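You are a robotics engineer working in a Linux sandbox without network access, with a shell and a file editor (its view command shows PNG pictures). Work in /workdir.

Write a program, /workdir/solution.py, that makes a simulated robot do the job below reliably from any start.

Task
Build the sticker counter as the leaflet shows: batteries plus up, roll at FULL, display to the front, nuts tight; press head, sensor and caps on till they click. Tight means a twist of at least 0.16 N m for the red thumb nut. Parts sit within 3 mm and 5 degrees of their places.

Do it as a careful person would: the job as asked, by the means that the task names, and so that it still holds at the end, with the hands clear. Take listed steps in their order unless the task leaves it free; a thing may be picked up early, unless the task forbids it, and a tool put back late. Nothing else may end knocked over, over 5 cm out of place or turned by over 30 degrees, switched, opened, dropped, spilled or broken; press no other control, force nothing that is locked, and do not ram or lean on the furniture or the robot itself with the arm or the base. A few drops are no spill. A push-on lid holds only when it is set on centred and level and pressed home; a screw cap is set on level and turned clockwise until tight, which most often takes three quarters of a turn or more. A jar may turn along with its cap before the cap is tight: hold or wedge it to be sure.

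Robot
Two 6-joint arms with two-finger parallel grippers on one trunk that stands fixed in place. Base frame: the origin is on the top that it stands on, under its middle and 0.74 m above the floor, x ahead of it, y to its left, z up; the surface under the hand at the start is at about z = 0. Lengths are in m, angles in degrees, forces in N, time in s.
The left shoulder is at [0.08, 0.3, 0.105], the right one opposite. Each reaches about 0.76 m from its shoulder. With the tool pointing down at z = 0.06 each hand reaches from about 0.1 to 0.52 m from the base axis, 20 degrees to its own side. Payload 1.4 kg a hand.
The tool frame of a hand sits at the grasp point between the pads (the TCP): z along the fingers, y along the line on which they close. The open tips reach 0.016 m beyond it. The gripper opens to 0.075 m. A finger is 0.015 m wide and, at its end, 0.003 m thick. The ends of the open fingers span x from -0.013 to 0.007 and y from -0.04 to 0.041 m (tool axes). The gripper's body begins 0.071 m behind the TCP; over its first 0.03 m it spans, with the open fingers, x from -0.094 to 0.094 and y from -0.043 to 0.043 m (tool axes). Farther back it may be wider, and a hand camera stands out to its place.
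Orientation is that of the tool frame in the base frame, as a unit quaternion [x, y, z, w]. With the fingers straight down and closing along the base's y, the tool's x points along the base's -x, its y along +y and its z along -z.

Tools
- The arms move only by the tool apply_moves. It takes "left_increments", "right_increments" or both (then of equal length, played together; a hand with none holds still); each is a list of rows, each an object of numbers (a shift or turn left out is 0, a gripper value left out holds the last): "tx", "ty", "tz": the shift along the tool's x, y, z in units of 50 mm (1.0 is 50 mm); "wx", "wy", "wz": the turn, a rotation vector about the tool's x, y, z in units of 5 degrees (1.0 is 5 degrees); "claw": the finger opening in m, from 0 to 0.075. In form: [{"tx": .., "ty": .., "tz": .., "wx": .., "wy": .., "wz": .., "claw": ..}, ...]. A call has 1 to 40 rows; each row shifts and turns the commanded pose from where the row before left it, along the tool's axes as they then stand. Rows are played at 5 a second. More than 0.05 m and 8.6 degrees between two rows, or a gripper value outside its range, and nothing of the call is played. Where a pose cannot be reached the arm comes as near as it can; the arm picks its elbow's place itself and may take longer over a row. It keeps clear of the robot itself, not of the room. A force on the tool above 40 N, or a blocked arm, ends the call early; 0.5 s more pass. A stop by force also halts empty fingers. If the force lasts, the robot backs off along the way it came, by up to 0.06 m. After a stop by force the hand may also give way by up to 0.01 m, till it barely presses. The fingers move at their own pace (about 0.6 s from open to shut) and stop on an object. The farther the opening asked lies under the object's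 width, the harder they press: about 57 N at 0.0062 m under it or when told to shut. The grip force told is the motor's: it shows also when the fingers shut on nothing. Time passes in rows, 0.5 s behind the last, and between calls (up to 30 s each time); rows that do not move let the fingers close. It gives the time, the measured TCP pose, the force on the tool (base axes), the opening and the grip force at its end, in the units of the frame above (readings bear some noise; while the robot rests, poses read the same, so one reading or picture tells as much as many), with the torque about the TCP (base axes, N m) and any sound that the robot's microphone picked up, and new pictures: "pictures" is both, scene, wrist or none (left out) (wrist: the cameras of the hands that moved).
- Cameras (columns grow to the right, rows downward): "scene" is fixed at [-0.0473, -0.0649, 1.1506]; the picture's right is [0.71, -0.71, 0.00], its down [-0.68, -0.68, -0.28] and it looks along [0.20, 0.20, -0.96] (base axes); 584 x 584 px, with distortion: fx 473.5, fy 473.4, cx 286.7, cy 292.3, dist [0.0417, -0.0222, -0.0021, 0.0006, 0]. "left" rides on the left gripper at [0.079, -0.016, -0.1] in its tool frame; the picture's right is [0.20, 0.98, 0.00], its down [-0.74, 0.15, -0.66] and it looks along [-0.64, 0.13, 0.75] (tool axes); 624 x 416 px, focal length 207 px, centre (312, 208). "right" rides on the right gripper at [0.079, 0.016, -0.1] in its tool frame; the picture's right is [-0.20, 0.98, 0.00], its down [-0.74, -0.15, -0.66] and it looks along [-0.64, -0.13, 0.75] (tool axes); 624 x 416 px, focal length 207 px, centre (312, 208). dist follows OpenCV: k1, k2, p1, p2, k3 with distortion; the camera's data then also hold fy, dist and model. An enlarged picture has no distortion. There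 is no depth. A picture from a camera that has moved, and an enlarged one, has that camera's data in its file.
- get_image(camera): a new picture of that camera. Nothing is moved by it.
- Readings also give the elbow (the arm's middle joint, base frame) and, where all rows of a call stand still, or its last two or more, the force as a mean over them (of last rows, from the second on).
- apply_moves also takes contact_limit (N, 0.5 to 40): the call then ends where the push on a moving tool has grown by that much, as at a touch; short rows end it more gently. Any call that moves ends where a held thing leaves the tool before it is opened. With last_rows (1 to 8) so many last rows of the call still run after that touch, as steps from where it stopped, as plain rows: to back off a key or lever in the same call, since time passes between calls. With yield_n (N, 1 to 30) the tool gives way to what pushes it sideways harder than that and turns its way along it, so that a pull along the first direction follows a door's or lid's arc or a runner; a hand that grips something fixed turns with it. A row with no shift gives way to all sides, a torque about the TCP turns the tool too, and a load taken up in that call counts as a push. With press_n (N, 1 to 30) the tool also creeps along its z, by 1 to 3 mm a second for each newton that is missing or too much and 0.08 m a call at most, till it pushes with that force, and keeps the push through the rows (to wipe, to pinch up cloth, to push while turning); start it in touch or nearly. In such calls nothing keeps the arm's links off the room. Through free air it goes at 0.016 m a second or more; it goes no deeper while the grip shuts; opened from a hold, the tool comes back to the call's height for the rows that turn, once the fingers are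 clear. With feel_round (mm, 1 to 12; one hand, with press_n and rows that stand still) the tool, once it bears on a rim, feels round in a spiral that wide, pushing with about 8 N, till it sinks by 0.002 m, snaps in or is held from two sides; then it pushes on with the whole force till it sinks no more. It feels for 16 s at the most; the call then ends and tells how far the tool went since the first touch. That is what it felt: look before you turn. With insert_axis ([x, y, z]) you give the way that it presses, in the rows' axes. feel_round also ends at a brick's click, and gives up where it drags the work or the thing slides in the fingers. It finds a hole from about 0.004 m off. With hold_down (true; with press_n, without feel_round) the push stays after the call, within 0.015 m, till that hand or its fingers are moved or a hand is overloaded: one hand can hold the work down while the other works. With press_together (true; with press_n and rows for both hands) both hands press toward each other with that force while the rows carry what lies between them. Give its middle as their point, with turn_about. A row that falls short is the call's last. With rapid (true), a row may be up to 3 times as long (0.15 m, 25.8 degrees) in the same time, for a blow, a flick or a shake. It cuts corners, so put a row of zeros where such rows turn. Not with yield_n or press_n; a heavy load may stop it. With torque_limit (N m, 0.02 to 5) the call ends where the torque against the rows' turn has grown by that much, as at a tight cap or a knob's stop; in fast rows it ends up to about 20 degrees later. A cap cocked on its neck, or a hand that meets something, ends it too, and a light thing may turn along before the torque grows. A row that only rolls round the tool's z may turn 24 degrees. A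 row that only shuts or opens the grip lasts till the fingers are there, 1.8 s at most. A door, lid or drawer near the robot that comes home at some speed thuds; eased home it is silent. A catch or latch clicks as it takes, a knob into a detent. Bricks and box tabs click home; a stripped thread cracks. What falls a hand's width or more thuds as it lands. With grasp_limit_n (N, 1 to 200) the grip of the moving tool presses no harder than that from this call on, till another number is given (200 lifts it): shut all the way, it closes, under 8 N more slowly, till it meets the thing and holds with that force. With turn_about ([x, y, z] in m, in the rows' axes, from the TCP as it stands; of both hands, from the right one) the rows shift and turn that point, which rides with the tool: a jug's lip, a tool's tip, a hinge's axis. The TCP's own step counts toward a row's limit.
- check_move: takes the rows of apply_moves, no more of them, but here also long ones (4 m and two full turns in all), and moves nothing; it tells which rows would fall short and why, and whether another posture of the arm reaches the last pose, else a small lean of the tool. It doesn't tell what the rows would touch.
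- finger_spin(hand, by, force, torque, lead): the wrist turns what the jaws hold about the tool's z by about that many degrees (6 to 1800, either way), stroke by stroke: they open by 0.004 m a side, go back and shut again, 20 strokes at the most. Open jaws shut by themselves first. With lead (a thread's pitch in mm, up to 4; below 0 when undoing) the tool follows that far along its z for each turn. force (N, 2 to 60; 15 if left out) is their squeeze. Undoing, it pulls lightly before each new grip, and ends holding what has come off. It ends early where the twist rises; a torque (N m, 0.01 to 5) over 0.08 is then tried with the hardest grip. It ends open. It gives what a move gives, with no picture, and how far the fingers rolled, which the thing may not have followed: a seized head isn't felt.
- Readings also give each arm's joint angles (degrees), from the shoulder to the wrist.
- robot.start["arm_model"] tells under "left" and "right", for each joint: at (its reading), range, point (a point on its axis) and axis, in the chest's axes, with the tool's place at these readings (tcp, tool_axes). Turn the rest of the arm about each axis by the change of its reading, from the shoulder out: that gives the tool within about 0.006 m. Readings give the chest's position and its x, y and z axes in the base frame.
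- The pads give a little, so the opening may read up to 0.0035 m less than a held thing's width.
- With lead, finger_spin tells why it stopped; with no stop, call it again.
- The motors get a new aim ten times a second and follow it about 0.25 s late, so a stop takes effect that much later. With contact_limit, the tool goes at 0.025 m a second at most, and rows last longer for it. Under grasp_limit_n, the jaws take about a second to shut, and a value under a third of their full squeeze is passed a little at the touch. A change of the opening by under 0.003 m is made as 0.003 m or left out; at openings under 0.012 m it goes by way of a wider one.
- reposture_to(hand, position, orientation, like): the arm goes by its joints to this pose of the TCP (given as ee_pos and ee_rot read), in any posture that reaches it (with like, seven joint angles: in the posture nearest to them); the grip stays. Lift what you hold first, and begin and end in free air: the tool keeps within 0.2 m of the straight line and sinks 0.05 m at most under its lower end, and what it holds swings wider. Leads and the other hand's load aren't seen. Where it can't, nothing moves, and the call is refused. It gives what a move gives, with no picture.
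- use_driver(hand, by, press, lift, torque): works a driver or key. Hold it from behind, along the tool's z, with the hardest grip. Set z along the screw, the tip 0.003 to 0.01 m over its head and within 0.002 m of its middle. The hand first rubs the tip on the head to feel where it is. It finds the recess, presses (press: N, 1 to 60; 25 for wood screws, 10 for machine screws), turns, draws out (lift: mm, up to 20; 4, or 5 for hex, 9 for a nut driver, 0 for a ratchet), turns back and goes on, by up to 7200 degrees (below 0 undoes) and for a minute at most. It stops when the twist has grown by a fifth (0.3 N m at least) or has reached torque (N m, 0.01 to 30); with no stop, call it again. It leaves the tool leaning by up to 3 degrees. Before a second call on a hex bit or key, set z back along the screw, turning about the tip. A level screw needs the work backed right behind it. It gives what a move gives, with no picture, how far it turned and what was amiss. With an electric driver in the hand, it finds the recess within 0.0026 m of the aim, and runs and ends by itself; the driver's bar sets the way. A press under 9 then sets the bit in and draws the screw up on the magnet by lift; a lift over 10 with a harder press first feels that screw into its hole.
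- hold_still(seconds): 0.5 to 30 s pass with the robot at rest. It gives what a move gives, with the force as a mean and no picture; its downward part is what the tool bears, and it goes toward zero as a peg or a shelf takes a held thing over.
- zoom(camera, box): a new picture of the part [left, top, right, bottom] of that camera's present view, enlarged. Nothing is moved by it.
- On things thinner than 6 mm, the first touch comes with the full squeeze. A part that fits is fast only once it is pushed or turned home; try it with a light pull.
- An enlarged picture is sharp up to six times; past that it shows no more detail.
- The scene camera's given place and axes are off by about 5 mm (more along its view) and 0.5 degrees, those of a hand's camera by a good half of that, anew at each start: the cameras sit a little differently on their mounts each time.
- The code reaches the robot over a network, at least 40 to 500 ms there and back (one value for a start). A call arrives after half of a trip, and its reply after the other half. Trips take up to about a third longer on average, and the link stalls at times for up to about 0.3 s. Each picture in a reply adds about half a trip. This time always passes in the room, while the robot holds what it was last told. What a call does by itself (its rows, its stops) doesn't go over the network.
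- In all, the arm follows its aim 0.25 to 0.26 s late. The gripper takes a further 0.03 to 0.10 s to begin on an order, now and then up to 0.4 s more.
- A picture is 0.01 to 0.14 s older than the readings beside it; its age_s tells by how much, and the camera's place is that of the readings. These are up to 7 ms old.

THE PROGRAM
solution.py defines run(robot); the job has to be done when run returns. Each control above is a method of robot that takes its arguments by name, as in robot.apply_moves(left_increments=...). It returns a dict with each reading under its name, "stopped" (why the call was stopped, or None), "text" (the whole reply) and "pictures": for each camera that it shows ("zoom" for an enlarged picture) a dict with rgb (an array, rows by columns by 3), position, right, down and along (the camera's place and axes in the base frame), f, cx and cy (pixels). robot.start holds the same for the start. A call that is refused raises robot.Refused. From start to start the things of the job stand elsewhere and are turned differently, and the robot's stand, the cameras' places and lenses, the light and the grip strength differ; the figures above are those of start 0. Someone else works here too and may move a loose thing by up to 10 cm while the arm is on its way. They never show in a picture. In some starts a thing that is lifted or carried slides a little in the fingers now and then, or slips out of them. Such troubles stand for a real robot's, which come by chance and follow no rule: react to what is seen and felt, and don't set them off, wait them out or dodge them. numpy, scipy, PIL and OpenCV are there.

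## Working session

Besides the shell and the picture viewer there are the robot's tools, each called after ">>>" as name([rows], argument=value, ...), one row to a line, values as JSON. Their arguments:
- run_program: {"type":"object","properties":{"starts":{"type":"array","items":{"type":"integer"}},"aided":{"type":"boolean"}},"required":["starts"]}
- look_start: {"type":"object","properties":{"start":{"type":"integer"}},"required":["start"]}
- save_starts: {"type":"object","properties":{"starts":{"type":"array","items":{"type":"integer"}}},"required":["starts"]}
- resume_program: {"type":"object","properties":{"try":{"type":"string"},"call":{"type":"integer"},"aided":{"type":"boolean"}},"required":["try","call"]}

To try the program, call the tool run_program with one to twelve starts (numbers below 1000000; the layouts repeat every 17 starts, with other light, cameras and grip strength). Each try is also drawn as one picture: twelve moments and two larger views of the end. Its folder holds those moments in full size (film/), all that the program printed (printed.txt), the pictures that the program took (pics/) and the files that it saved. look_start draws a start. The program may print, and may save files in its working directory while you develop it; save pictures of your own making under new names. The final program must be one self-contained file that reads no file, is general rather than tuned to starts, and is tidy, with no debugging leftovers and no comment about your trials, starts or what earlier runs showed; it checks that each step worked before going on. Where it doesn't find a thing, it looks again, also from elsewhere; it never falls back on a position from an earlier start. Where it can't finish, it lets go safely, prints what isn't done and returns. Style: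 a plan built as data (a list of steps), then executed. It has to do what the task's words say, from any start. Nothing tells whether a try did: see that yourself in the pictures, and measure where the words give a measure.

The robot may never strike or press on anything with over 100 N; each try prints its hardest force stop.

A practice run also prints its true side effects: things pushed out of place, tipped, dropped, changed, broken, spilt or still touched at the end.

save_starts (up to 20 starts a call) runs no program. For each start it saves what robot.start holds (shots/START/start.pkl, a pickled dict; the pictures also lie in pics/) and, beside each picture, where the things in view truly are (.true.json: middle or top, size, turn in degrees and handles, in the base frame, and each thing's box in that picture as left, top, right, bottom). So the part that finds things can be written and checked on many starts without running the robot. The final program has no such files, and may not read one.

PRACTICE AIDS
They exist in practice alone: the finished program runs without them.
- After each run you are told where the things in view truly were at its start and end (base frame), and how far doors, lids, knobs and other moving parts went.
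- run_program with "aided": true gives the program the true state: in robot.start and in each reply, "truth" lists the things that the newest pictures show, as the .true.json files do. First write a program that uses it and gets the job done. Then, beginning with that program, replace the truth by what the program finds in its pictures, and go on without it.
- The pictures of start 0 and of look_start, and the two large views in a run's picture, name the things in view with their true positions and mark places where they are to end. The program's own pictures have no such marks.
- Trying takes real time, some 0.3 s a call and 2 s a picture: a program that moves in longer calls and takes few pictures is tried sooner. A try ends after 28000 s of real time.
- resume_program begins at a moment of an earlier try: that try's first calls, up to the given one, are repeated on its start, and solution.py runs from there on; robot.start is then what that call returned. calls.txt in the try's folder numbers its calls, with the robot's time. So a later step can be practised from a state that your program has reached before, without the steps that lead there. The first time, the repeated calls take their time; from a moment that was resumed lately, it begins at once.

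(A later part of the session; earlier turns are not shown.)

```bash
cd /workdir && cat src/f_detect.py src/g_arm.py
```

```text
# ---------------------------------------------------------------- finding things by colour

# Ranges of log red/green, log blue/green and log green, each less that of the table.
COLOURS = {
    "table": ((-0.025, 0.03), (-0.04, 0.02), (-0.5, 0.3)),
    "orange": ((0.4, 0.8), (-1.1, -0.3), (-1.0, -0.1)),
    "brown": ((0.13, 0.27), (-0.38, -0.14), (-1.2, -0.1)),
    "red": ((0.5, 1.2), (-0.15, 0.1), (-1.5, -0.5)),
    "gold": ((0.05, 0.4), (-1.3, -0.35), (-1.1, 0.5)),
    "yellow": ((0.05, 0.22), (-2.2, -0.45), (-1.1, 0.3)),
    "green": ((-0.9, -0.2), (-0.45, -0.12), (-1.3, -0.3)),
    "blue": ((-0.7, -0.25), (0.3, 0.8), (-1.3, -0.2)),
    "clear": ((-0.13, -0.06), (0.07, 0.14), (-0.45, 0.05)),
    "cream": ((-0.03, 0.02), (-0.16, -0.075), (-0.15, 0.4)),
    "print": ((-0.9, -0.12), (-0.3, 0.2), (-0.9, -0.1)),
    "white": ((-0.15, -0.015), (0.045, 0.2), (0.12, 0.7)),
    "shade": ((-0.06, 0.02), (-0.05, 0.09), (-0.6, 0.3)),
    "grey": ((-0.08, -0.02), (0.085, 0.16), (-0.45, 0.25)),
    "side": ((-0.07, 0.02), (-0.03, 0.15), (-0.85, 0.22)),
    "display": ((-0.14, -0.03), (-0.35, -0.08), (-1.0, 0.0)),
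    "black": ((-0.1, 0.06), (-0.05, 0.2), (-2.5, -0.8)),
    "hole": ((-3, 3), (-3, 3), (-4, -0.85)),
    "bore": ((-0.15, 0.1), (-0.1, 0.15), (-4, -0.1)),
}
SHARES = {"print": 0.3, "hole": 0.7, "bore": 0.6, "white": 0.85, "gold": 0.85, "display": 0.55}
KEY_COLOURS = {"battery": ("green", 17), "sensor": ("yellow", 27), "head": ("grey", 62), "bush": ("gold", 8),
               "platter": ("orange", 2), "roll": ("cream", 34), "core": ("brown", 25), "flange": ("blue", 10),
               "nut": ("red", 8), "roller": ("white", 36), "cap": ("black", 7)}
CELL = 2.5 * MM
MAP_X, MAP_Y = np.arange(-0.06, 0.8, CELL), np.arange(-0.9, 0.9, CELL)
MAP = grid(MAP_X, MAP_Y, [0.0]).reshape(len(MAP_X), len(MAP_Y), 3)


def table_colour(view, things, white=None):
    """The log colour of the table in a view; white is what it mostly is for this camera."""
    uv = grid(np.arange(8.0, view.size[0], 12), np.arange(8.0, view.size[1], 12))
    X, log = view.on_level(uv, 0), np.log(view.sample(uv[None])[0] + 4)
    ok = (norm(X - view.T[:3, 3]) < 0.45) & view.shows(X, things)
    if white is None:
        return np.median(log[ok], 0)
    ok &= (np.ptp(log - white, axis=1) < 0.06) & (abs(log - white)[:, 1] < 0.6)
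    return white + (np.percentile((log - white)[ok, 1], 55) if ok.sum() > 30 else 0)


def in_range(log, stuff, softness=1.0):
    """How much (0 to 1) log colours look like the stuff."""
    tones = np.stack([log[..., 0] - log[..., 1], log[..., 2] - log[..., 1], log[..., 1]], -1)
    low, high = np.array(COLOURS[stuff], np.float32).T
    nearest = tones.clip(low, high)
    excess = (tones - nearest) / (softness * (0.2 * abs(nearest) + np.float32([0.012, 0.012, 0.05])).clip(None, 0.15))
    return np.exp(-(excess**2).sum(-1))


def likeness(view, stuff, uv=None):
    """How much each pixel (or those at uv) looks like the stuff, in the light that the table shows near it."""
    if "log" not in view.memo:
        log = np.log(cv2.GaussianBlur(np.float32(view.rgb), (0, 0), 0.6) + 4) - np.float32(view.white)
        coarse, light = cv2.resize(log, None, fx=0.125, fy=0.125, interpolation=cv2.INTER_AREA), 0
        for softness in (1.5, 1.0):
            table = in_range(coarse - light, "table", softness)[..., None]
            sums = cv2.GaussianBlur(np.dstack([coarse * table, table]), (0, 0), 0.018 * view.f)
            light = sums[..., :3] / (sums[..., 3:] + 0.05)
        view.memo["log"] = np.int16(4000 * (log - cv2.resize(light, tuple(view.size))))
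    return in_range((np.float32(view.memo["log"]) if uv is None else view.sample(uv, view.memo["log"])) / 4000, stuff)


def slopes(view, uv=None):
    """The gradients of the three log colours in each pixel, or at uv."""
    if "slopes" not in view.memo:
        blur = max(1, view.f / 400)
        log = cv2.GaussianBlur(np.log(np.float32(view.rgb) + 20), (0, 0), blur) * blur / 8
        both = np.stack([cv2.Sobel(log, -1, 1, 0), cv2.Sobel(log, -1, 0, 1)], -1).reshape(*log.shape[:2], 6)
        view.memo["slopes"] = np.uint8((128.5 + 400 * both).clip(0, 255))
    return ((np.float32(view.memo["slopes"]) if uv is None else view.sample(uv, view.memo["slopes"])) - 128) / 400


def hand_free(view):
    """A picture that is 1 where no screen is in the way."""
    if "free" not in view.memo:
        uv = grid(np.arange(0.0, view.size[0], 4), np.arange(0.0, view.size[1], 4)) + 1.5
        free = view.shows(put(view.T, np.c_[(uv - view.middle) / view.f, np.ones(len(uv))] * 0.3))
        view.memo["free"] = cv2.erode(np.float32(free.reshape(-1, (view.size[1] + 3) // 4).T), np.ones((3, 3)))
    return cv2.resize(view.memo["free"], tuple(view.size), interpolation=cv2.INTER_NEAREST)


def ground(view, seeds):
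    """A picture that is 1 on the table: smooth, of its colour, and of one piece with that at the points seeds."""
    table, edge = likeness(view, "table"), (slopes(view) ** 2).sum(2) > 3 * 0.018**2
    n, labels = cv2.connectedComponents(cv2.erode(np.uint8((table > 0.4) & ~edge), None), connectivity=4)
    uv = view.project(seeds[view.shows(seeds)]).astype(int)
    keep = (np.bincount(labels[uv[:, 1], uv[:, 0]], minlength=n) > 20) & (np.arange(n) > 0)
    return cv2.dilate(np.uint8(keep[labels]), np.ones((7, 7))) * table


def level_maps(view, image, z):
    """A picture laid on the level z of the map, and the weight of its view there."""
    C = inv(view.T)[:3] @ [[0, CELL, MAP_X[0]], [CELL, 0, MAP_Y[0]], [0, 0, z], [0, 0, 1]]
    H = np.array([[view.f, 0, view.middle[0]], [0, view.f, view.middle[1]], [0, 0, 1]]) @ C
    like, free = (cv2.warpPerspective(image, H, (len(MAP_Y), len(MAP_X)), flags=cv2.WARP_INVERSE_MAP | cv2.INTER_LINEAR)
                  for image in (image, hand_free(view)))
    ahead = C[2, 0] * np.arange(len(MAP_Y)) + C[2, 1] * np.arange(len(MAP_X))[:, None] + C[2, 2] > 0.02
    steep = 1 + ((MAP_X[:, None] - view.T[0, 3]) ** 2 + (MAP_Y - view.T[1, 3]) ** 2) / 0.25**2
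    return like, (free * ahead / steep**2).astype(np.float32)


def consensus(views, stuff, z):
    maps = [level_maps(view, likeness(view, stuff), z) for view in views]
    return sum(like * weight for like, weight in maps) / (sum(weight for _, weight in maps) + 0.01)


def disc(radius):
    n = 2 * int(radius / CELL) + 1
    return cv2.getStructuringElement(cv2.MORPH_ELLIPSE, (n, n))


def grown(mask, radius):
    return cv2.dilate(np.uint8(mask), disc(radius)) > 0


def opened(mask, radius):
    """What of a map a disc fits into."""
    return cv2.morphologyEx(np.uint8(mask), cv2.MORPH_OPEN, disc(radius)) > 0


def cell_of(X):
    index = np.round((np.asarray(X)[..., :2] - [MAP_X[0], MAP_Y[0]]) / CELL).astype(int)
    return index[..., 0].clip(0, len(MAP_X) - 1), index[..., 1].clip(0, len(MAP_Y) - 1)


def fixtures(bare):
    """A map of what is broad and long: walls, the leaflet, racks and the like."""
    _, labels, boxes, _ = cv2.connectedComponentsWithStats(np.uint8(opened(~bare, 0.016)))
    return (labels > 0) & (boxes[:, 2:4].max(1) * CELL > 0.15)[labels]


Match = namedtuple("Match", "score edges shown")


def match(kind, T, shifts, view, others=()):
    """How well (0 to 1) a view shows a part at T moved by each shift: in all, and by its edges alone; and how much of it shows."""
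    model, eye = KINDS[kind].model, put(inv(T), view.T[:3, 3])
    patches = [patch for piece in model for patch in piece.skin(eye, max(1.8, KINDS[kind].radius / 6) * MM)]
    stuffs, X = np.concatenate([[stuff] * len(X) for stuff, X in patches]), np.concatenate([X for _, X in patches])
    facing = ~hidden(model, eye, X)
    shown = facing & view.shows(put(T, X), others)
    line = outline(model, T, view, 4, others)
    rim = view.on_level(line.uv + line.normal * max(2.5, 3 * MM * view.f / norm(eye)), put(T, line.X)[:, 2:])
    rim = rim[~hidden(model, eye, put(inv(T), rim)) & view.shows(rim, others)]
    scores = [np.ones(len(shifts)) * shown.any()]
    for stuff in np.unique(stuffs[shown]):
        uv = view.project(put(T, X[shown & (stuffs == stuff)]) + shifts[:, None])
        if uv.shape[1] > 2:
            scores.append(np.minimum(likeness(view, stuff, uv).mean(1) / SHARES.get(stuff, 0.95), 1))
    if len(rim) > 2:
        scores.append(np.minimum((1 - likeness(view, KEY_COLOURS[kind][0], view.project(rim + shifts[:, None])).mean(1)) / 0.95, 1))
    edges = np.ones(len(shifts))
    if len(line.X) > 2:
        slope = slopes(view, view.project(put(T, line.X) + shifts[:, None])).reshape(len(shifts), -1, 3, 2)
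        edges = 0.25 + 0.75 * np.tanh(norm((slope * line.normal[:, None]).sum(-1)) / 0.06).mean(1)
    return Match((np.prod(scores, 0) * edges) ** 0.5, edges, shown.sum() / max(facing.sum(), 1))


Seen = namedtuple("Seen", "score weight fit view")


def square(span, step):
    ticks = np.linspace(-span, span, 2 * int(span / step) + 1)
    return grid(ticks, ticks, [0.0])


def unspun(kind):
    """Information that keeps a fit from spinning a round part."""
    return spread([99, 99, 99 if kind in BOXES else 0.01], 99)


def observe(kind, T, view, span, others=()):
    """Looks in one view for a part that rests within span of T."""
    shifts, close = square(span, max(1.2 * MM, span / 12)), view.enlarged
    found = match(kind, T, shifts, view, others)
    starts = [shifts[(merit - 0.02 * norm(shifts) / span).argmax()] for merit in found[:1 + close]]
    starts, middle = np.unique(starts, axis=0), middle_of(kind, T)
    if close:
        starts = [by + depth * unit(view.T[:3, 3] - middle) for depth in (0, 6 * MM, -4 * MM) for by in starts]
    turns = np.array([0, -8, 8, -16, 16] if close and (kind in BOXES or abs(T[2, 2]) < 0.5) else [0]) * DEG
    A = adjoint(pose(T[:3, :3]) @ pose(None, -UP * half_size(kind)[2]))
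    prior = A.T @ spread([0.5, 0.5, 6], [3, 3, 3 if close else 1.5]) @ A + unspun(kind)
    fit = Fit(T, prior, -1, 0)
    for turn in turns:
        if fit.support < 0.6:
            fit = max([fit] + [fit_edges(KINDS[kind].model, pose(rot(UP * turn), middle + by) @ shifted(T, -middle), [view], prior,
                                         (4, 2, 1) if close else (1, 1), others, 3) for by in starts], key=lambda fit: fit.support)
    colour = max(found.score.max(), match(kind, fit.T, np.zeros((1, 3)), view, others).score[0])
    pixels = view.f * MM / norm(T[:3, 3] - view.T[:3, 3])
    return Seen(colour * min(1, fit.support / 0.65), found.shown * min(pixels, 3) ** 2, fit, view)


def best_pose(kind, tries, views, span, others=()):
    """Of the poses tries and their shifts, the one at which the colours of a part fit the views best."""
    shifts, best = square(span, max(2.5 * MM, span / 8)), (-1, None)
    for T in tries:
        score = sum(found.score * found.shown for found in (match(kind, T, shifts, view, others) for view in views))
        best = max(best, (score.max(), shifted(T, shifts[score.argmax()])), key=lambda b: b[0])
    return best[1]


Guess = namedtuple("Guess", "score support T")


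def appraise(kind, place, views, others=(), span=0.008, tipped=False, tries=None):
    """How well (0 to 1) the best views show a part that rests near a place, in all and by its edges, and its pose."""
    middle = place + UP * min(half_size(kind)[2 * (not tipped):])
    views = sorted((v for v in views if v.shows(middle[None], others)[0]), key=lambda v: norm(middle - v.T[:3, 3]) / v.f)[:5]
    tries = tries or list(rests(kind, place, tipped, 15 if tipped else 10))
    if not views:
        return Guess(0.0, 0.0, tries[0])
    T = tries[0]
    if len(tries) > 1:
        T, span = best_pose(kind, tries, views[:3], max(span, 0.016), others), 0.008
    seen = [observe(kind, T, view, max(span, 0.3 * KINDS[kind].radius * MM), others) for view in views]
    weights = np.array([s.weight * s.score for s in seen]) + 1e-9
    middle = weights**2 @ [middle_of(kind, s.fit.T) for s in seen] / (weights**2).sum()
    fit = seen[weights.argmax()].fit
    return Guess(weights.sum() / (sum(s.weight for s in seen) + 0.03), fit.support, settled(kind, fit.T, np.r_[middle[:2], place[2]]))


def blots(votes, kind, chance, count):
    """The likeliest places at which a map of votes has a blot of the size of a part."""
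    radius, places = KINDS[kind].radius * MM, []
    votes = chance * (cv2.GaussianBlur(votes, (0, 0), 0.6 * min(radius, 0.03) / CELL) - cv2.GaussianBlur(votes, (0, 0), 2 * radius / CELL))
    while len(places) < count and votes.max() > 0.01:
        i, j = np.unravel_index(votes.argmax(), votes.shape)
        places.append(MAP[i, j])
        cv2.circle(votes, (int(j), int(i)), int((1.5 * radius + 0.008) / CELL), 0, -1)
    return places


def proposals(kind, views, unexplained, chance, level, tipped):
    """Places on a level at which the views agree on the key colour of a kind, or something unknown stands."""
    stuff, z = KEY_COLOURS[kind]
    votes = consensus(views, stuff, level + (1.4 * half_size(kind)[1] if tipped else z * MM))
    coloured = blots(votes, kind, chance, 2 if level or tipped else 16)
    unknown = blots(np.float32(unexplained), kind, chance, 0 if level else 2 if tipped else 10)
    return [place + level * UP for place in coloured[:7] + unknown + coloured[7:]]


def end_evidence(kind, T, view, others):
    """Above 0 if a close view shows the ends of a part as the pose T has them, below 0 if the other way round."""
    seen = [observe(kind, way, view, 4 * MM, others) for way in (T, overturned(kind, T))]
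    this, other = (s.score / min(1, s.fit.support / 0.65 + 1e-6) * max(s.fit.support - 0.33, 0.01) * s.fit.count for s in seen)
    note('   ends %.1f %.1f' % (this, other))
    return (this - other) / (this + other + 1)

# ---------------------------------------------------------------- the arms

ROW_NAMES = ("wx", "wy", "wz", "tx", "ty", "tz")
ROW_UNITS = np.repeat([5 * DEG, 50 * MM], 3)
STIFFNESS = 2300.0  # N/m, of the arm against a push from below
PLAY = 18 * MM      # how much wider than a part the fingers come to it
RELEASE = 10 * MM   # and how much wider they leave it


class Setback(Exception):
    """A step did not go as meant."""


class Awkward(Setback):
    """An arm can't do it the way that was planned; nothing has been disturbed."""


class PartMoved(Setback):
    """A part is not seen where it stood."""


class BaseMoved(Setback):
    """The base is not seen where it stood."""


def line(start, end, step):
    """Poses from start to end that lie at most step (and 7 degrees) apart."""
    turn, shift = untwist(inv(start) @ end)[:3], end[:3, 3] - start[:3, 3]
    n = int(max(norm(shift) / step, norm(turn) / (7 * DEG))) + 1
    return [shifted(start @ pose(rot(turn * k / n)), shift * k / n) for k in range(1, n + 1)]


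class Arm:
    """An arm with its gripper and camera.  It reads and aims in its own measure; all else is true."""

    def __init__(self, robot, side):
        self.robot, self.side, self.load, self.sounds = robot, side, None, ""
        self.take(robot.start)
        self.aim = self.read
        self.shut, self.way_in = False, self.read[:3, 3]
        self.lens, self.white = View(robot.start["pictures"][side]), None
        self.kinematics = Kinematics(side, inv(self.read) @ self.lens.T)

    def call(self, control, **arguments):
        try:
            reply = getattr(self.robot, control)(**arguments)
        except self.robot.Refused as refusal:
            raise Setback(f"the robot refused: {refusal}") from None
        self.sounds += reply.get("heard") or ""
        if reply.get('heard'): note('    heard', reply['heard'])
        return reply

    def take(self, reply):
        side = self.side
        self.read = pose(Rotation.from_quat(reply[f"{side}_ee_rot"]).as_matrix(), reply[f"{side}_ee_pos"])
        self.width, self.force = reply[f"{side}_width"], np.array(reply[f"{side}_ft_force"])
        self.twist = reply[f"{side}_moment"][2]
        self.stopped, self.short = reply.get("stopped") or "", "out of reach" in reply.get("text", "")

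    def holds(self):
        return self.load is not None and abs(self.width - self.load.width) < 4 * MM and "left the tool" not in self.stopped

    @property
    def T(self):
        return self.kinematics.true(self.read)

    def aim_for(self, T):
        return forward(self.side, self.kinematics.joints_for(T))

    def play(self, aims, claw=None, rest=0, **options):
        """Moves through the aims and then rests for some rows; tells whether it got through."""
        steps = [untwist(inv(a) @ b) for a, b in zip([self.aim, *aims], aims)] + [np.zeros(6)] * rest
        if not np.isfinite(steps).all():
            raise Setback("a pose is out of reach")
        rows = [dict(zip(ROW_NAMES, (step / ROW_UNITS).tolist())) for step in steps]
        if claw is not None:
            rows[0]["claw"], self.shut = float(np.clip(claw, 0, 0.075)), claw <= 0
        for k in range(0, len(rows), 40):
            self.take(self.call("apply_moves", **{f"{self.side}_increments": rows[k:k + 40]}, **options))
            if self.stopped:
                break
        start, self.aim = self.aim, [self.aim, *aims][-1]
        if "row's line" in self.stopped:
            way = unit((self.aim - start)[:3, 3])
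            self.aim = shifted(self.aim, way * (way @ (self.read - self.aim)[:3, 3]))
        elif self.stopped or "press_n" in options:
            self.aim = shifted(self.read, -UP * self.force[2] / STIFFNESS)
            note('   ', self.side, {k: v for k, v in options.items() if k != 'insert_axis'}, self.stopped, 'F', self.force)
        if self.load is not None and not self.holds():
            raise Setback(f"the {self.load.kind} slipped out of the fingers")
        return not self.stopped

    def follow(self, joints, step, **options):
        """Moves freely through a close run of joint angles."""
        aims, poses = [self.aim], forward(self.side, joints)
        for T, after in itertools.zip_longest(poses, poses[1:]):
            if after is None or len(line(aims[-1], after, step)) > 1:
                aims += line(aims[-1], T, step)
        done = self.play(aims[1:], **options)
        self.recentre()
        return done

    def recentre(self):
        """In free air the hand rests near its aim; that keeps track of the aim."""
        lag = untwist(inv(self.aim) @ self.read)
        self.aim = self.aim @ twist(lag * (1 if norm(lag[3:]) > 4 * MM else 0.3))

    def move(self, goal, step=0.012, **options):
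        """Moves along a straight line."""
        done = self.play([self.aim_for(T) for T in line(self.kinematics.true(self.aim), goal, step)], **options)
        if done:
            self.recentre()
        return done

    def shift(self, by, step=0.012, **options):
        """Moves on from the present aim."""
        start = self.kinematics.true(self.aim)
        return self.play([self.aim_for(T) for T in line(start, shifted(start, by), step)], **options)

    def settle(self, place, within, tries=6):
        """Nudges the hand against the joints' friction till it stands at place."""
        gain, last = 0.8, np.zeros(3)
        for _ in range(tries):
            miss = (place - self.T[:3, 3]) * [1, 1, 0.4]
            if norm(miss) < within:
                break
            gain *= 0.5 if miss @ last < -0.5 * last @ last else 1
            self.shift(gain * miss)
            last = miss
        note('   settled', _, (place - self.T[:3, 3]) / MM, 'bias', (self.aim - self.read)[:3, 3] / MM)

    def press(self, force, rows=8, **options):
        """Pushes straight down."""
        down = self.aim_for(shifted(self.T, -0.01 * UP))[:3, 3] - self.read[:3, 3]
        self.play([], rest=rows, press_n=force, insert_axis=(unit(down) @ self.aim[:3, :3]).tolist(), **options)

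    def rub(self, place, radius):
        """Circles round a place, bearing lightly on what the hand stands on, and ends with no push to the side."""
        centre = shifted(self.kinematics.true(self.aim), (place - self.T[:3, 3]) * [1, 1, 0] - 1.5 * MM * UP)
        self.play([self.aim_for(shifted(centre, radius * way)) for way in circle(10)[np.arange(11) % 10]])
        self.shift((self.read - self.aim)[:3, 3] * [1, 1, 0])

    def wring(self, aims, twist):
        """Turns clockwise aim by aim, and never back, till the twist that it reads at rest is so great."""
        for aim in aims:
            self.play([aim])
            if self.twist > twist:
                return True
        return False

    def ease(self):
        """Takes the push off what the hand stands on."""
        for _ in range(3):
            if self.force[2] > 3:
                self.shift(UP * (self.force[2] - 1) / STIFFNESS)

    def grip(self, width, **options):
        self.play([], claw=width, rest=3, **options)

    def back_out(self):
        """Goes straight up to the height at which the hand came in, letting go of all but its load."""
        if not self.holds():
            width, self.load = max(self.width, self.load.width if self.load else 0), None
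            if self.shut:
                self.grip(width + RELEASE)
        way = self.way_in - self.T[:3, 3]
        if norm(way[:2]) < 0.04 and way[2] > 3 * MM:
            self.shift(way[2] * UP, 0.005, contact_limit=15)
            self.recentre()

    def picture(self, around=None):
        """A view of the hand's camera: the whole one, or one enlarged around some points."""
        if around is None:
            reply = self.call("get_image", camera=self.side)
        else:
            uv, whole = self.lens.pixels(put(inv(self.T @ self.kinematics.mount), around)), self.lens.size
            size = whole * np.clip((np.ptp(uv, axis=0) / whole).max(), 1 / 6, 0.95)
            corner = np.clip((uv.min(0) + uv.max(0) - size) / 2, 0, whole - size)
            reply = self.call("zoom", camera=self.side, box=np.r_[corner, corner + size].astype(int).tolist())
        view = View(next(iter(reply["pictures"].values())))
        view.arm, view.read, view.T = self, self.read, self.T @ self.kinematics.mount
        view.screens, view.enlarged = [(hand_screen(self.width), inv(self.kinematics.mount))], around is not None
        return view
```

```bash
cd /workdir && cat src/h_world.py src/i_plan.py
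```

```text
# ---------------------------------------------------------------- what is known of the table

LEVELS = np.arange(0, 0.42, 0.01)
FAR = 0.04  # distances beyond this are all the same
OWN_GROUND = (MAP[..., 0] < 0.14) & (abs(MAP[..., 1]) < 0.42)


class Thing:
    """The base or a part.  While held it has a grip (its pose in the tool), once fitted a seat (on the base)."""

    def __init__(self, kind, T, score=1.0):
        self.kind, self.T, self.score = kind, T, score
        self.grip = self.stance = self.width = self.seat = None
        self.clicked = False
        self.model = BASE if kind == "base" else KINDS[kind].model
        self.radius, self.height = (0.16, 0.1) if kind == "base" else (KINDS[kind].radius * MM, KINDS[kind].height * MM)

    def box(self, margin):
        """The corners of a box around it."""
        r = self.radius + margin
        return put(self.T, grid([-r, r], [-r, r], [0, self.height]))

    def points(self):
        """Points all over it, in its own frame."""
        ticks = np.linspace(-self.radius, self.radius, 3 + 2 * int(self.radius / 0.008))
        X = grid(ticks, ticks, np.linspace(0, self.height, 4))
        return X[distance_to(self.model, X) < 2 * MM]


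def distance_to(model, X):
    return np.min([piece.distance(X) for piece in model if piece.planes is not None], 0)


class World:
    """The base and the parts, and maps of the table.

    bare: where it bears nothing but things of the kit; clutter: where small things of other kinds stand;
    roof: how high anything but the kit can reach;
    seen and empty: how well it was seen lately, and where nothing at all stood on it then.
    """

    def __init__(self):
        self.base, self.parts = None, []
        self.awkward = []  # poses of the tool in which a grasp failed
        self.bare, self.clutter = np.zeros((2, *MAP.shape[:2]), bool)
        self.roof = np.full(self.bare.shape, LEVELS[-1], np.float32)
        self.broad = self.top = self.room = self.seen = self.empty = None
        self.start_afresh()

    def start_afresh(self):
        self.seen, self.empty = np.zeros(self.bare.shape, np.float32), np.zeros(self.bare.shape, bool)

    def things(self, but=()):
        return [t for t in [self.base, *self.parts] if t is not None and t.grip is None and t not in but]

    def screens(self, but=()):
        return [(t.model, t.T) for t in self.things(but)]

    def loose(self, kind=None):
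        return [t for t in self.parts if t.seat is None and t.grip is None and kind in (None, t.kind)]

    def assembly(self):
        """The model of the base with all that is fitted to it."""
        return BASE + [Shifted(piece, part.seat[:3, 3]) for part in self.parts if part.seat is not None for piece in part.model]

    def move_base(self, T):
        self.base.T = upright(*T[:2, 3], 0, heading(T))
        for part in self.parts:
            if part.seat is not None:
                part.T = self.base.T @ part.seat

    def footprints(self, margin, z=0.003):
        """A map of where the known things are at the height z."""
        X, taken = MAP + z * UP, np.zeros(self.bare.shape, bool)
        for thing in self.things():
            near = cv2.circle(np.uint8(0 * taken), np.ravel(cell_of(thing.T[:3, 3]))[::-1].tolist(),
                              int((thing.radius + thing.height + margin) / CELL), 1, -1) > 0
            taken[near] |= distance_to(thing.model, put(inv(thing.T), X[near])) < margin
        return taken

    def in_sight(self, eye):
        """Points of the table that are surely not hidden from an eye by anything but the kit."""
        X = square(0.25, 0.006) + eye * [1, 1, 0]
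        sure = reach_to(X) < 0.39
        if self.top is not None:
            rays = X[:, None] + (eye - X)[:, None] * np.linspace(0, 0.6, 10)[:, None]
            sure |= (self.top[cell_of(rays)] <= rays[..., 2]).all(1) & opened(self.bare, 0.02)[cell_of(X)]
        return X[sure]

    def learn(self, views):
        """Notes where the views show bare table; the air that they see it through is empty."""
        for view in views:
            like, weight = level_maps(view, ground(view, self.in_sight(view.T[:3, 3])), 0)
            through = (cv2.blur(like, (3, 3)) > 0.6) & (weight > 0.03)
            self.bare, self.empty, self.seen = self.bare | through, self.empty | through, np.maximum(self.seen, weight)
            through = cv2.erode(np.uint8(through), disc(CELL))
            foot = (view.T[1::-1, 3] - [MAP_Y[0], MAP_X[0]]) / CELL
            for z in LEVELS[LEVELS < 0.6 * view.T[2, 3]]:
                k = 1 - z / view.T[2, 3]
                free = cv2.warpAffine(through, np.c_[k * np.eye(2), (1 - k) * foot], self.bare.shape[::-1]) > 0
                self.roof[free] = np.minimum(self.roof[free], z)

    def chart(self):
        """Works out how far each point is from what is not of the kit.  Broad things may rise steeply away from the robot."""
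        free = self.bare | self.footprints(0.012) | OWN_GROUND
        self.broad = fixtures(free)
        odd = opened(~(free | self.footprints(0.03)), 0.005)
        depth = np.zeros(odd.shape)
        for i in range(1, len(MAP_X)):
            depth[i] = self.broad[i] * (depth[i - 1] + CELL)
        self.top = np.minimum(self.roof, np.where(self.broad, 0.025 + 1.9 * depth, 0.065 * odd))
        sideways = [cv2.distanceTransform(np.uint8(self.top[::2, ::2] <= z), cv2.DIST_L2, 5).clip(0, 99) * 2 * CELL - CELL
                    for z in LEVELS]
        self.room = np.array([np.min([np.hypot(sideways[j].clip(0, FAR), max(LEVELS[k] - LEVELS[j] - 0.005, 0))
                                      for j in range(max(k - 4, 0), k + 1)], 0) for k in range(len(LEVELS))], np.float32)

    def confirm(self):
        """Takes the ground under and behind the known things as bare."""
        self.bare |= self.footprints(0.012) | (self.footprints(0.03) & ~self.broad)

    def unexplained(self):
        """A map of where something stood lately that is neither a known thing nor a fixture."""
        stand = OWN_GROUND & ((MAP[..., 0] < 0.06) | (distance_to(STAND, MAP) < 0.015) | (reach_to(MAP) < 0.075))
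        known = self.empty | self.broad | grown(self.clutter, 0.005) | stand | self.footprints(0.012)
        return opened(~known & (self.seen > 0.05), 0.003)

    def clearance(self, X, but=(), more=()):
        """How far the points X are from the room, the robot's stand, the things and more (model, pose) pairs."""
        shape, X = X.shape[:-1], X.reshape(-1, 3)
        if self.room is None:
            gap = np.minimum(X[:, 2] - 0.1, FAR)
        else:
            index = [X[:, 2] / LEVELS[1], (X[:, 0] - MAP_X[0]) / (2 * CELL), (X[:, 1] - MAP_Y[0]) / (2 * CELL)]
            gap = map_coordinates(self.room, index, order=1, mode="nearest").astype(float)
        for model, T in [(STAND, np.eye(4)), *self.screens(but), *more]:
            solid = [piece for piece in model if piece.planes is not None]
            reach = max(norm(piece.centre) + np.linalg.norm(piece.half) + getattr(piece, "r", 0) for piece in solid)
            near = np.flatnonzero((abs(X[:, 0] - T[0, 3]) < reach + FAR) & (abs(X[:, 1] - T[1, 3]) < reach + FAR))
            near = near[X[near, 2] < T[2, 3] + reach + FAR]
            gap[near] = np.minimum(gap[near], distance_to(solid, put(inv(T), X[near])))
        return gap.reshape(shape)

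# ---------------------------------------------------------------- planning routes and grasps

PINCH = np.array([0, 0, 10 * MM])  # where in the tool a part's axis passes
LEANS = np.array([0, 5, 10, 15, 20, 27, 35, 41, 47, 53, 59, -7, -15, -25, -31, -35, -42]) * DEG
YAWS = np.arange(-180, 180, 15) * DEG
PARK = (0.22, 0.31, 0.17, 0, 10)  # where the left hand waits (x, y, z in m, heading and lean in degrees)


def look_pose(side, x, y, z, yaw, lean):
    """A pose of the left hand, mirrored for the right one."""
    return pose(tool_rot(SIDE[side] * yaw * DEG, lean * DEG), (x, SIDE[side] * y, z))


def arm_clearance(world, arm, q, X, but=(), idle=None, low=0.0):
    """How near the wrist and the tool's points X come to anything in each posture q; the fingertips may go lower by low.
    The other hand is at the pose idle, or else parked."""
    if idle is None:
        idle = look_pose("left" if arm.side == "right" else "right", *PARK)
    frames = arm.kinematics.frames(q)
    P = np.concatenate([put_each(frames[-1] @ arm.kinematics.turn, X), put_each(frames[3], WRIST)], -2)
    over_table = P[..., 2] + np.r_[low * (X[:, 2] > -0.03), np.zeros(len(WRIST))]
    return np.minimum(np.minimum(world.clearance(P, but, [(IDLE_HAND, idle)]), over_table).min(-1), body_gap(arm.side, q))


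def can_stand(world, arm, T, gap):
    q = arm.kinematics.joints_for(T)
    return joint_margin(q) > 0 and arm_clearance(world, arm, q, hand_points(0)) > gap


def ways_out(kinematics, q):
    """Postures by which an arm can leave the posture q: raised at the shoulder, or moved up and outward."""
    T = kinematics.pose_at(q)
    out = unit((T[:3, 3] - shoulder(kinematics.side)) * [1, 1, 0])
    moved = [kinematics.joints_for(shifted(T, up * UP + far * out)) for up, far in ((0.08, 0), (0.05, 0.07), (0.12, 0.1))]
    return [q - [0, by * DEG, 0, 0, 0, 0] for by in (0, 6, 12, 20, 30)] + [to if joint_margin(to) > 0 else q for to in moved]


def detours(kinematics, start, end):
    """Series of postures that an arm can pass between two, the plainest first."""
    leave, come = ways_out(kinematics, start), ways_out(kinematics, end)
    folded = np.r_[(start[0] + end[0]) / 2, np.array([-15, 105, 65, 0, 0]) * DEG]
    for middle in ([], [folded]):
        for a, b in ((0, 0), (1, 1), (2, 2), (0, 2), (2, 0), (3, 3), (1, 3), (3, 1), (4, 4), (5, 5), (6, 2), (2, 6), (6, 6), (7, 7)):
            yield [leave[a], *middle, come[b]]
    dice = np.random.default_rng(0)
    for a, b in dice.integers(len(leave), size=(150, 2)):
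        middle = leave[a] + dice.random(6) * (come[b] - leave[a]) + dice.normal(0, 10 * DEG, 6)
        if joint_margin(middle) > 0:
            yield [leave[a], middle, come[b]]


def route(world, arm, goal, width, idle):
    """Joint angles that lead the hand and its load to the goal, clear of all things."""
    start, end = arm.kinematics.joints_for(arm.T), arm.kinematics.joints_for(goal)
    X = np.r_[hand_points(max(width, arm.width)), put(arm.load.grip, arm.load.points()) if arm.load else np.zeros((0, 3))]
    best = (np.inf, 1, None)
    for k, stops in enumerate(detours(arm.kinematics, start, end) if joint_margin(end) > 0 else ()):
        legs = [np.linspace(p, q, 1 + int(np.ceil(abs(q - p).max() / (2 * DEG))))[1:] for p, q in zip([start, *stops], [*stops, end])]
        joints = np.concatenate([[start], *legs])
        gone = np.r_[0, np.cumsum(norm(np.diff(forward(arm.side, joints)[:, :3, 3], axis=0)))]
        for stride in (5, 1):
            some = np.r_[0:len(joints) - 1:stride, -1]
            gap = arm_clearance(world, arm, joints[some], X, idle=idle)
            need = np.minimum(0.025, np.minimum(gap[0] + 0.2 * gone, gap[-1] + 0.2 * (gone[-1] - gone)) - 0.002)[some]
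            danger = max(min(gap[0], gap[-1], 0.005) - gap.min() - 0.002, 0)
            lack = (need - gap).max() + 0.1 * (danger > 0) + danger
            if lack >= best[0]:
                break
        else:
            best = (lack, danger, joints)
        if best[0] <= 0.0001 * k:
            break
    note('   route', k, 'short %.1f ends %.1f %.1f' % (best[0] / MM, gap[0] / MM, gap[-1] / MM))
    if best[1] > 0:
        world.awkward.append(goal)
        raise Awkward("there is no clear way")
    return best[2]


def tool_at(kind, T, spin, lean):
    """The pose of the tool that holds a part at T; spin and lean are its heading and its lean as the part has them."""
    R, (across, along) = tool_rot(spin, lean), abs(np.array([np.sin(lean), np.cos(lean)]))
    height = min(GRASPS[kind].tip + 6 * along + 6.3 * across, KINDS[kind].height - 2 * across**2)
    tool = T @ pose(R, (height if np.cos(lean) > 0 else KINDS[kind].height - height) * MM * UP - R @ PINCH)
    return shifted(tool, max(underside(kind, T) + 2 * MM - put(tool, FINGERTIPS)[:, 2].min(), 0) * UP)


def stance_costs(world, arm, poses, rise, width, but):
    """The cost of working at each tool pose and on the way up from it; infinite where that can't be done."""
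    heights, X = np.linspace(0, rise, 2 + int(rise / 0.035)), hand_points(width)
    q = arm.kinematics.joints_for(np.stack([shifted(poses, height * UP) for height in heights], 1))
    margin, gap = joint_margin(q).min(1), np.zeros(len(poses))
    able = (margin > 2 * DEG) & (put_each(poses, X)[..., 2].min(1) > 0)
    if able.any():
        gap[able] = arm_clearance(world, arm, q[able], X, but, low=FAR).min(1)
    cost = (3 * ((0.014 - gap).clip(0) / 0.01) ** 2 + ((10 * DEG - margin).clip(0) / (7 * DEG)) ** 2
            + ((q[:, 0, 2] - 137 * DEG).clip(0) / (3 * DEG)) ** 2 + (q[:, 0, 4] / (35 * DEG)) ** 2 + (q[:, 0, 5] / (160 * DEG)) ** 2
            + sum(6 * np.exp(-(((poses - T)[:, :2] / [0.5, 0.5, 0.5, 0.03]) ** 2).sum((1, 2))) for T in world.awkward))
    return np.where(gap > 1.5 * MM, cost, np.inf)


def width_of(kind, face):
    widths = GRASPS[kind].widths
    return widths[face % len(widths)] * MM


def lift_of(kind, T):
    """How far the hand goes straight down to a part at T, and up again; from the base, the part has to clear the spindles."""
    if not stands(T):
        return 0.04 + underside(kind, T) / 2
    return max((KINDS[kind].height - GRASPS[kind].tip + 15) * MM, 0.035, (0.108 - T[2, 3]) * (T[2, 3] > 0.012))


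def slack_of(kind, T):
    """How far askew a part may be put down and still fall into the pose T."""
    half = half_size(kind)
    return min(0.6 * np.arctan2(half[1], half[2]), 20 * DEG) if abs(T[2, 2]) > 0.5 else 20 * DEG


# A way to hold a part at the pose rest: the arm's number, the face of the part that the hand heads for, its spin
# and its lean; slack: by how much the lean of the grip in which the part comes may differ.
STANCE = np.dtype([("cost", float), ("arm", int), ("face", int), ("spin", float), ("lean", float), ("slack", float), ("rest", float, (4, 4))])


def stances(world, arms, part, T, rise=None):
    """The good ways to hold a part that rests at T or, with a rise, is fitted there: the best for each arm, face and lean."""
    kind, up, found = part.kind, T[2, :3], []
    if kind in BOXES:
        choices = [(face, [face * np.pi / 2]) for face in range(4)]
    else:
        choices = [(0, YAWS)] if abs(up[2]) > 0.97 else [(0, [np.arctan2(up[1], up[0]) + turn]) for turn in (0, np.pi)]
    for face, spins in choices:
        ahead, across, _ = up @ rot(UP * spins[0])
        if abs(across) > 0.25:
            continue
        leans = LEANS if rise is None else LEANS[abs(LEANS) < 48 * DEG]
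        own_leans = wrap(leans - np.arctan2(ahead, up[2]))
        poses = np.array([tool_at(kind, T, spin, lean) for lean in own_leans for spin in spins])
        width = min(width_of(kind, face) + (PLAY if rise is None else RELEASE), 0.075)
        for a, arm in enumerate(arms):
            costs = stance_costs(world, arm, poses, rise or lift_of(kind, T), width, [part]).reshape(len(leans), -1)
            costs += (leans[:, None] / (50 * DEG if rise is None else 12 * DEG)) ** 2
            found += [(cost.min(), a, face, spins[cost.argmin()], lean, slack_of(kind, T) if rise is None else 0, T)
                      for cost, lean in zip(costs, own_leans) if np.isfinite(cost.min())]
    return np.array(found, STANCE).view(np.recarray)


def joined(lists):
    return np.concatenate([np.zeros(0, STANCE), *lists]).view(np.recarray)


Carry = namedtuple("Carry", "cost start end")


def best_carry(starts, ends):
    if not len(starts) or not len(ends):
        return Carry(np.inf, None, None)
    askew = abs(wrap(starts.lean[:, None] - ends.lean)) / (ends.slack + 2 * DEG)
    fits = (starts.arm[:, None] == ends.arm) & (starts.face[:, None] == ends.face) & (askew <= 1)
    cost = np.where(fits, starts.cost[:, None] + ends.cost + 3 * askew, np.inf)
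    i, j = np.unravel_index(cost.argmin(), cost.shape)
    return Carry(cost[i, j], starts[i], ends[j])


def free_spots(world, part, goal, count):
    """Roomy places on the table that the arm nearest to the part and the one nearest to its goal reach well."""
    X = grid(np.arange(0.1, 0.56, 0.01), np.arange(-0.6, 0.6, 0.01), [0.008])
    radius = part.radius if stands(part.T) else max(half_size(part.kind))
    around = X[:, None] + np.r_[circle(12) * (radius + 0.005), circle(6) * radius / 2]
    room = world.clearance(around, [part]).min(1)
    merit = np.where((room > 0.012) & world.bare[cell_of(around)].all(1), room, -np.inf)
    for end, easy in ((part.T, 0.42), (goal, 0.36)):
        out = norm((X - shoulder("left" if end[1, 3] > 0 else "right"))[:, :2])
        merit -= 0.25 * ((out - easy).clip(0) + (0.22 - out).clip(0)) + 0.01 * norm(X - end[:3, 3])
    for _ in range(count):
        spot = X[merit.argmax()]
        if np.isfinite(merit.max()):
            yield spot * [1, 1, 0]
        merit[norm(X - spot) < 0.05] = -np.inf


def halts(world, arms, part, goal, tipped):
    """The stances at places on the table where a part can be put down on its way: standing or, if tipped, lying too."""
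    poses = [T for k, spot in enumerate(free_spots(world, part, goal, 6))
             for T in rests(part.kind, spot, tipped and k < 2, 30) if T[2, 2] > -0.5]
    return [halt for halt in (stances(world, arms, part, T) for T in poses) if len(halt)]


def plan_carry(world, arms, part, goal, rise):
    """The first carry of the best series that takes a part to its goal, however it lies."""
    ways = [part.T]
    if part.kind in TUBES and not stands(part.T):
        ways.append(overturned(part.kind, part.T))
    starts, last = joined(stances(world, arms, part, T) for T in ways), stances(world, arms, part, goal, rise)
    best = best_carry(starts, last)
    note('   direct %.1f' % best.cost, len(starts), len(last))
    for tipped in (False, True)[:1 + (not stands(part.T))]:
        if best.cost > (30 if tipped else 6) and len(starts) and len(last):
            stops, ends = halts(world, arms, part, goal, tipped), last
            for _ in range(1 + (not stands(part.T)) + tipped):
                onward = [halt.copy() for halt in stops]
                for halt in onward:
                    halt.cost += 3 + best_carry(halt, ends).cost
                ends = joined([last] + [halt[np.isfinite(halt.cost)] for halt in onward])
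            best = best_carry(starts, ends)
    if np.isinf(best.cost):
        raise Setback(f"no hand can bring the {part.kind} to its place")
    note('   chosen %.1f' % best.cost, *[f'{arms[s.arm].side} f{s.face} {s.spin / DEG:.0f} {s.lean / DEG:.0f}' for s in best[1:]], best.end.rest[:3, 3] / MM, best.end.rest[:3, 2])
    return best


def plan_unload(world, arms, arm):
    """The stance in which a held part is best put down, which may be where it was picked up."""
    part, origin = arm.load, arm.load.stance.rest
    back = [stances(world, arms, part, origin)] if underside(part.kind, origin) < 0.01 and world.bare[cell_of(origin[:3, 3])] else []
    held = joined([[part.stance]])
    held.lean = np.arctan2(-part.grip[0, 2], -part.grip[2, 2])
    for tipped in (False, True):
        ends = joined(back + halts(world, arms, part, world.base.T, tipped))
        ends.cost += 15 * norm(ends.rest[:, :2, 3] - arm.T[:2, 3])
        best = best_carry(held, ends)
        if np.isfinite(best.cost):
            return best.end
    raise Setback(f"there is no place to put the {part.kind} down")


def plan_strokes(world, arms, nut, T):
    """The arm and the lean that turn a nut at T farthest in one go, and the headings on the way, clockwise."""
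    runs = []
    for arm, lean in itertools.product(arms, LEANS[:8]):
        out = T[:3, 3] - shoulder(arm.side)
        yaws = np.arctan2(out[1], out[0]) - heading(T) + np.arange(112, -113, -8) * DEG
        poses = np.array([tool_at("nut", T, yaw, lean) for yaw in yaws])
        able = stance_costs(world, arm, poses, 0.03, width_of("nut", 0) + RELEASE, [nut]) < 6
        runs += [(arm, lean, yaws[list(run)]) for ok, run in itertools.groupby(range(len(yaws)), lambda k: able[k]) if ok]
    runs = [run for run in runs if len(run[2]) > 4]
    if not runs:
        raise Setback("no hand can turn the nut")
    return max(runs, key=lambda run: np.ptp(run[2]) * (1 - run[1]))


def viewpoint(world, arms, place, radius, along=None):
    """An arm and a tool pose that give a good look at a place, if asked along a given direction or against it."""
    best = (np.inf, None, None)
    choices = grid(YAWS, np.array([0, 15, 30]) * DEG, [-0.03, 0.03, 0.09, 0.16], [0.11, 0.15, 0.19])
    poses = np.array([pose(tool_rot(yaw, lean), place * [1, 1, 0] + rot(UP * yaw) @ [-back, 0, z]) for yaw, lean, back, z in choices])
    for arm in (arm for arm in arms if arm.load is None):
        eyes, q = poses @ arm.kinematics.mount, arm.kinematics.joints_for(poses)
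        sight = place - eyes[:, :3, 3]
        X = put_each(np.linalg.inv(eyes), np.r_[[place], place + radius * grid(*[[-1, 1]] * 3)])
        shown = arm.lens.inside(arm.lens.pixels(X), 10)
        able = shown[:, 0] & (X[:, 0, 1] < 0.02 * X[:, 0, 2]) & (joint_margin(q) > 4 * DEG)
        if able.any():
            rays = place - np.linspace(0.04, 0.12, 9)[:, None] * unit(sight)[:, None]
            cost = norm(sight) / 0.04 + (sight[:, :2] ** 2).sum(1) / sight[:, 2] ** 2 + 6 * (~shown).mean(1)
            cost += 4 * (world.clearance(rays).min(1) < 0.003) + (0 if along is None else 12 * (1 - abs(unit(sight) @ along)))
            able[able] = arm_clearance(world, arm, q[able], hand_points(0)) > 0.025
            k = np.where(able, cost, np.inf).argmin()
            if able[k] and cost[k] < best[0]:
                best = (cost[k], arm, poses[k])
    return best[1:]
```

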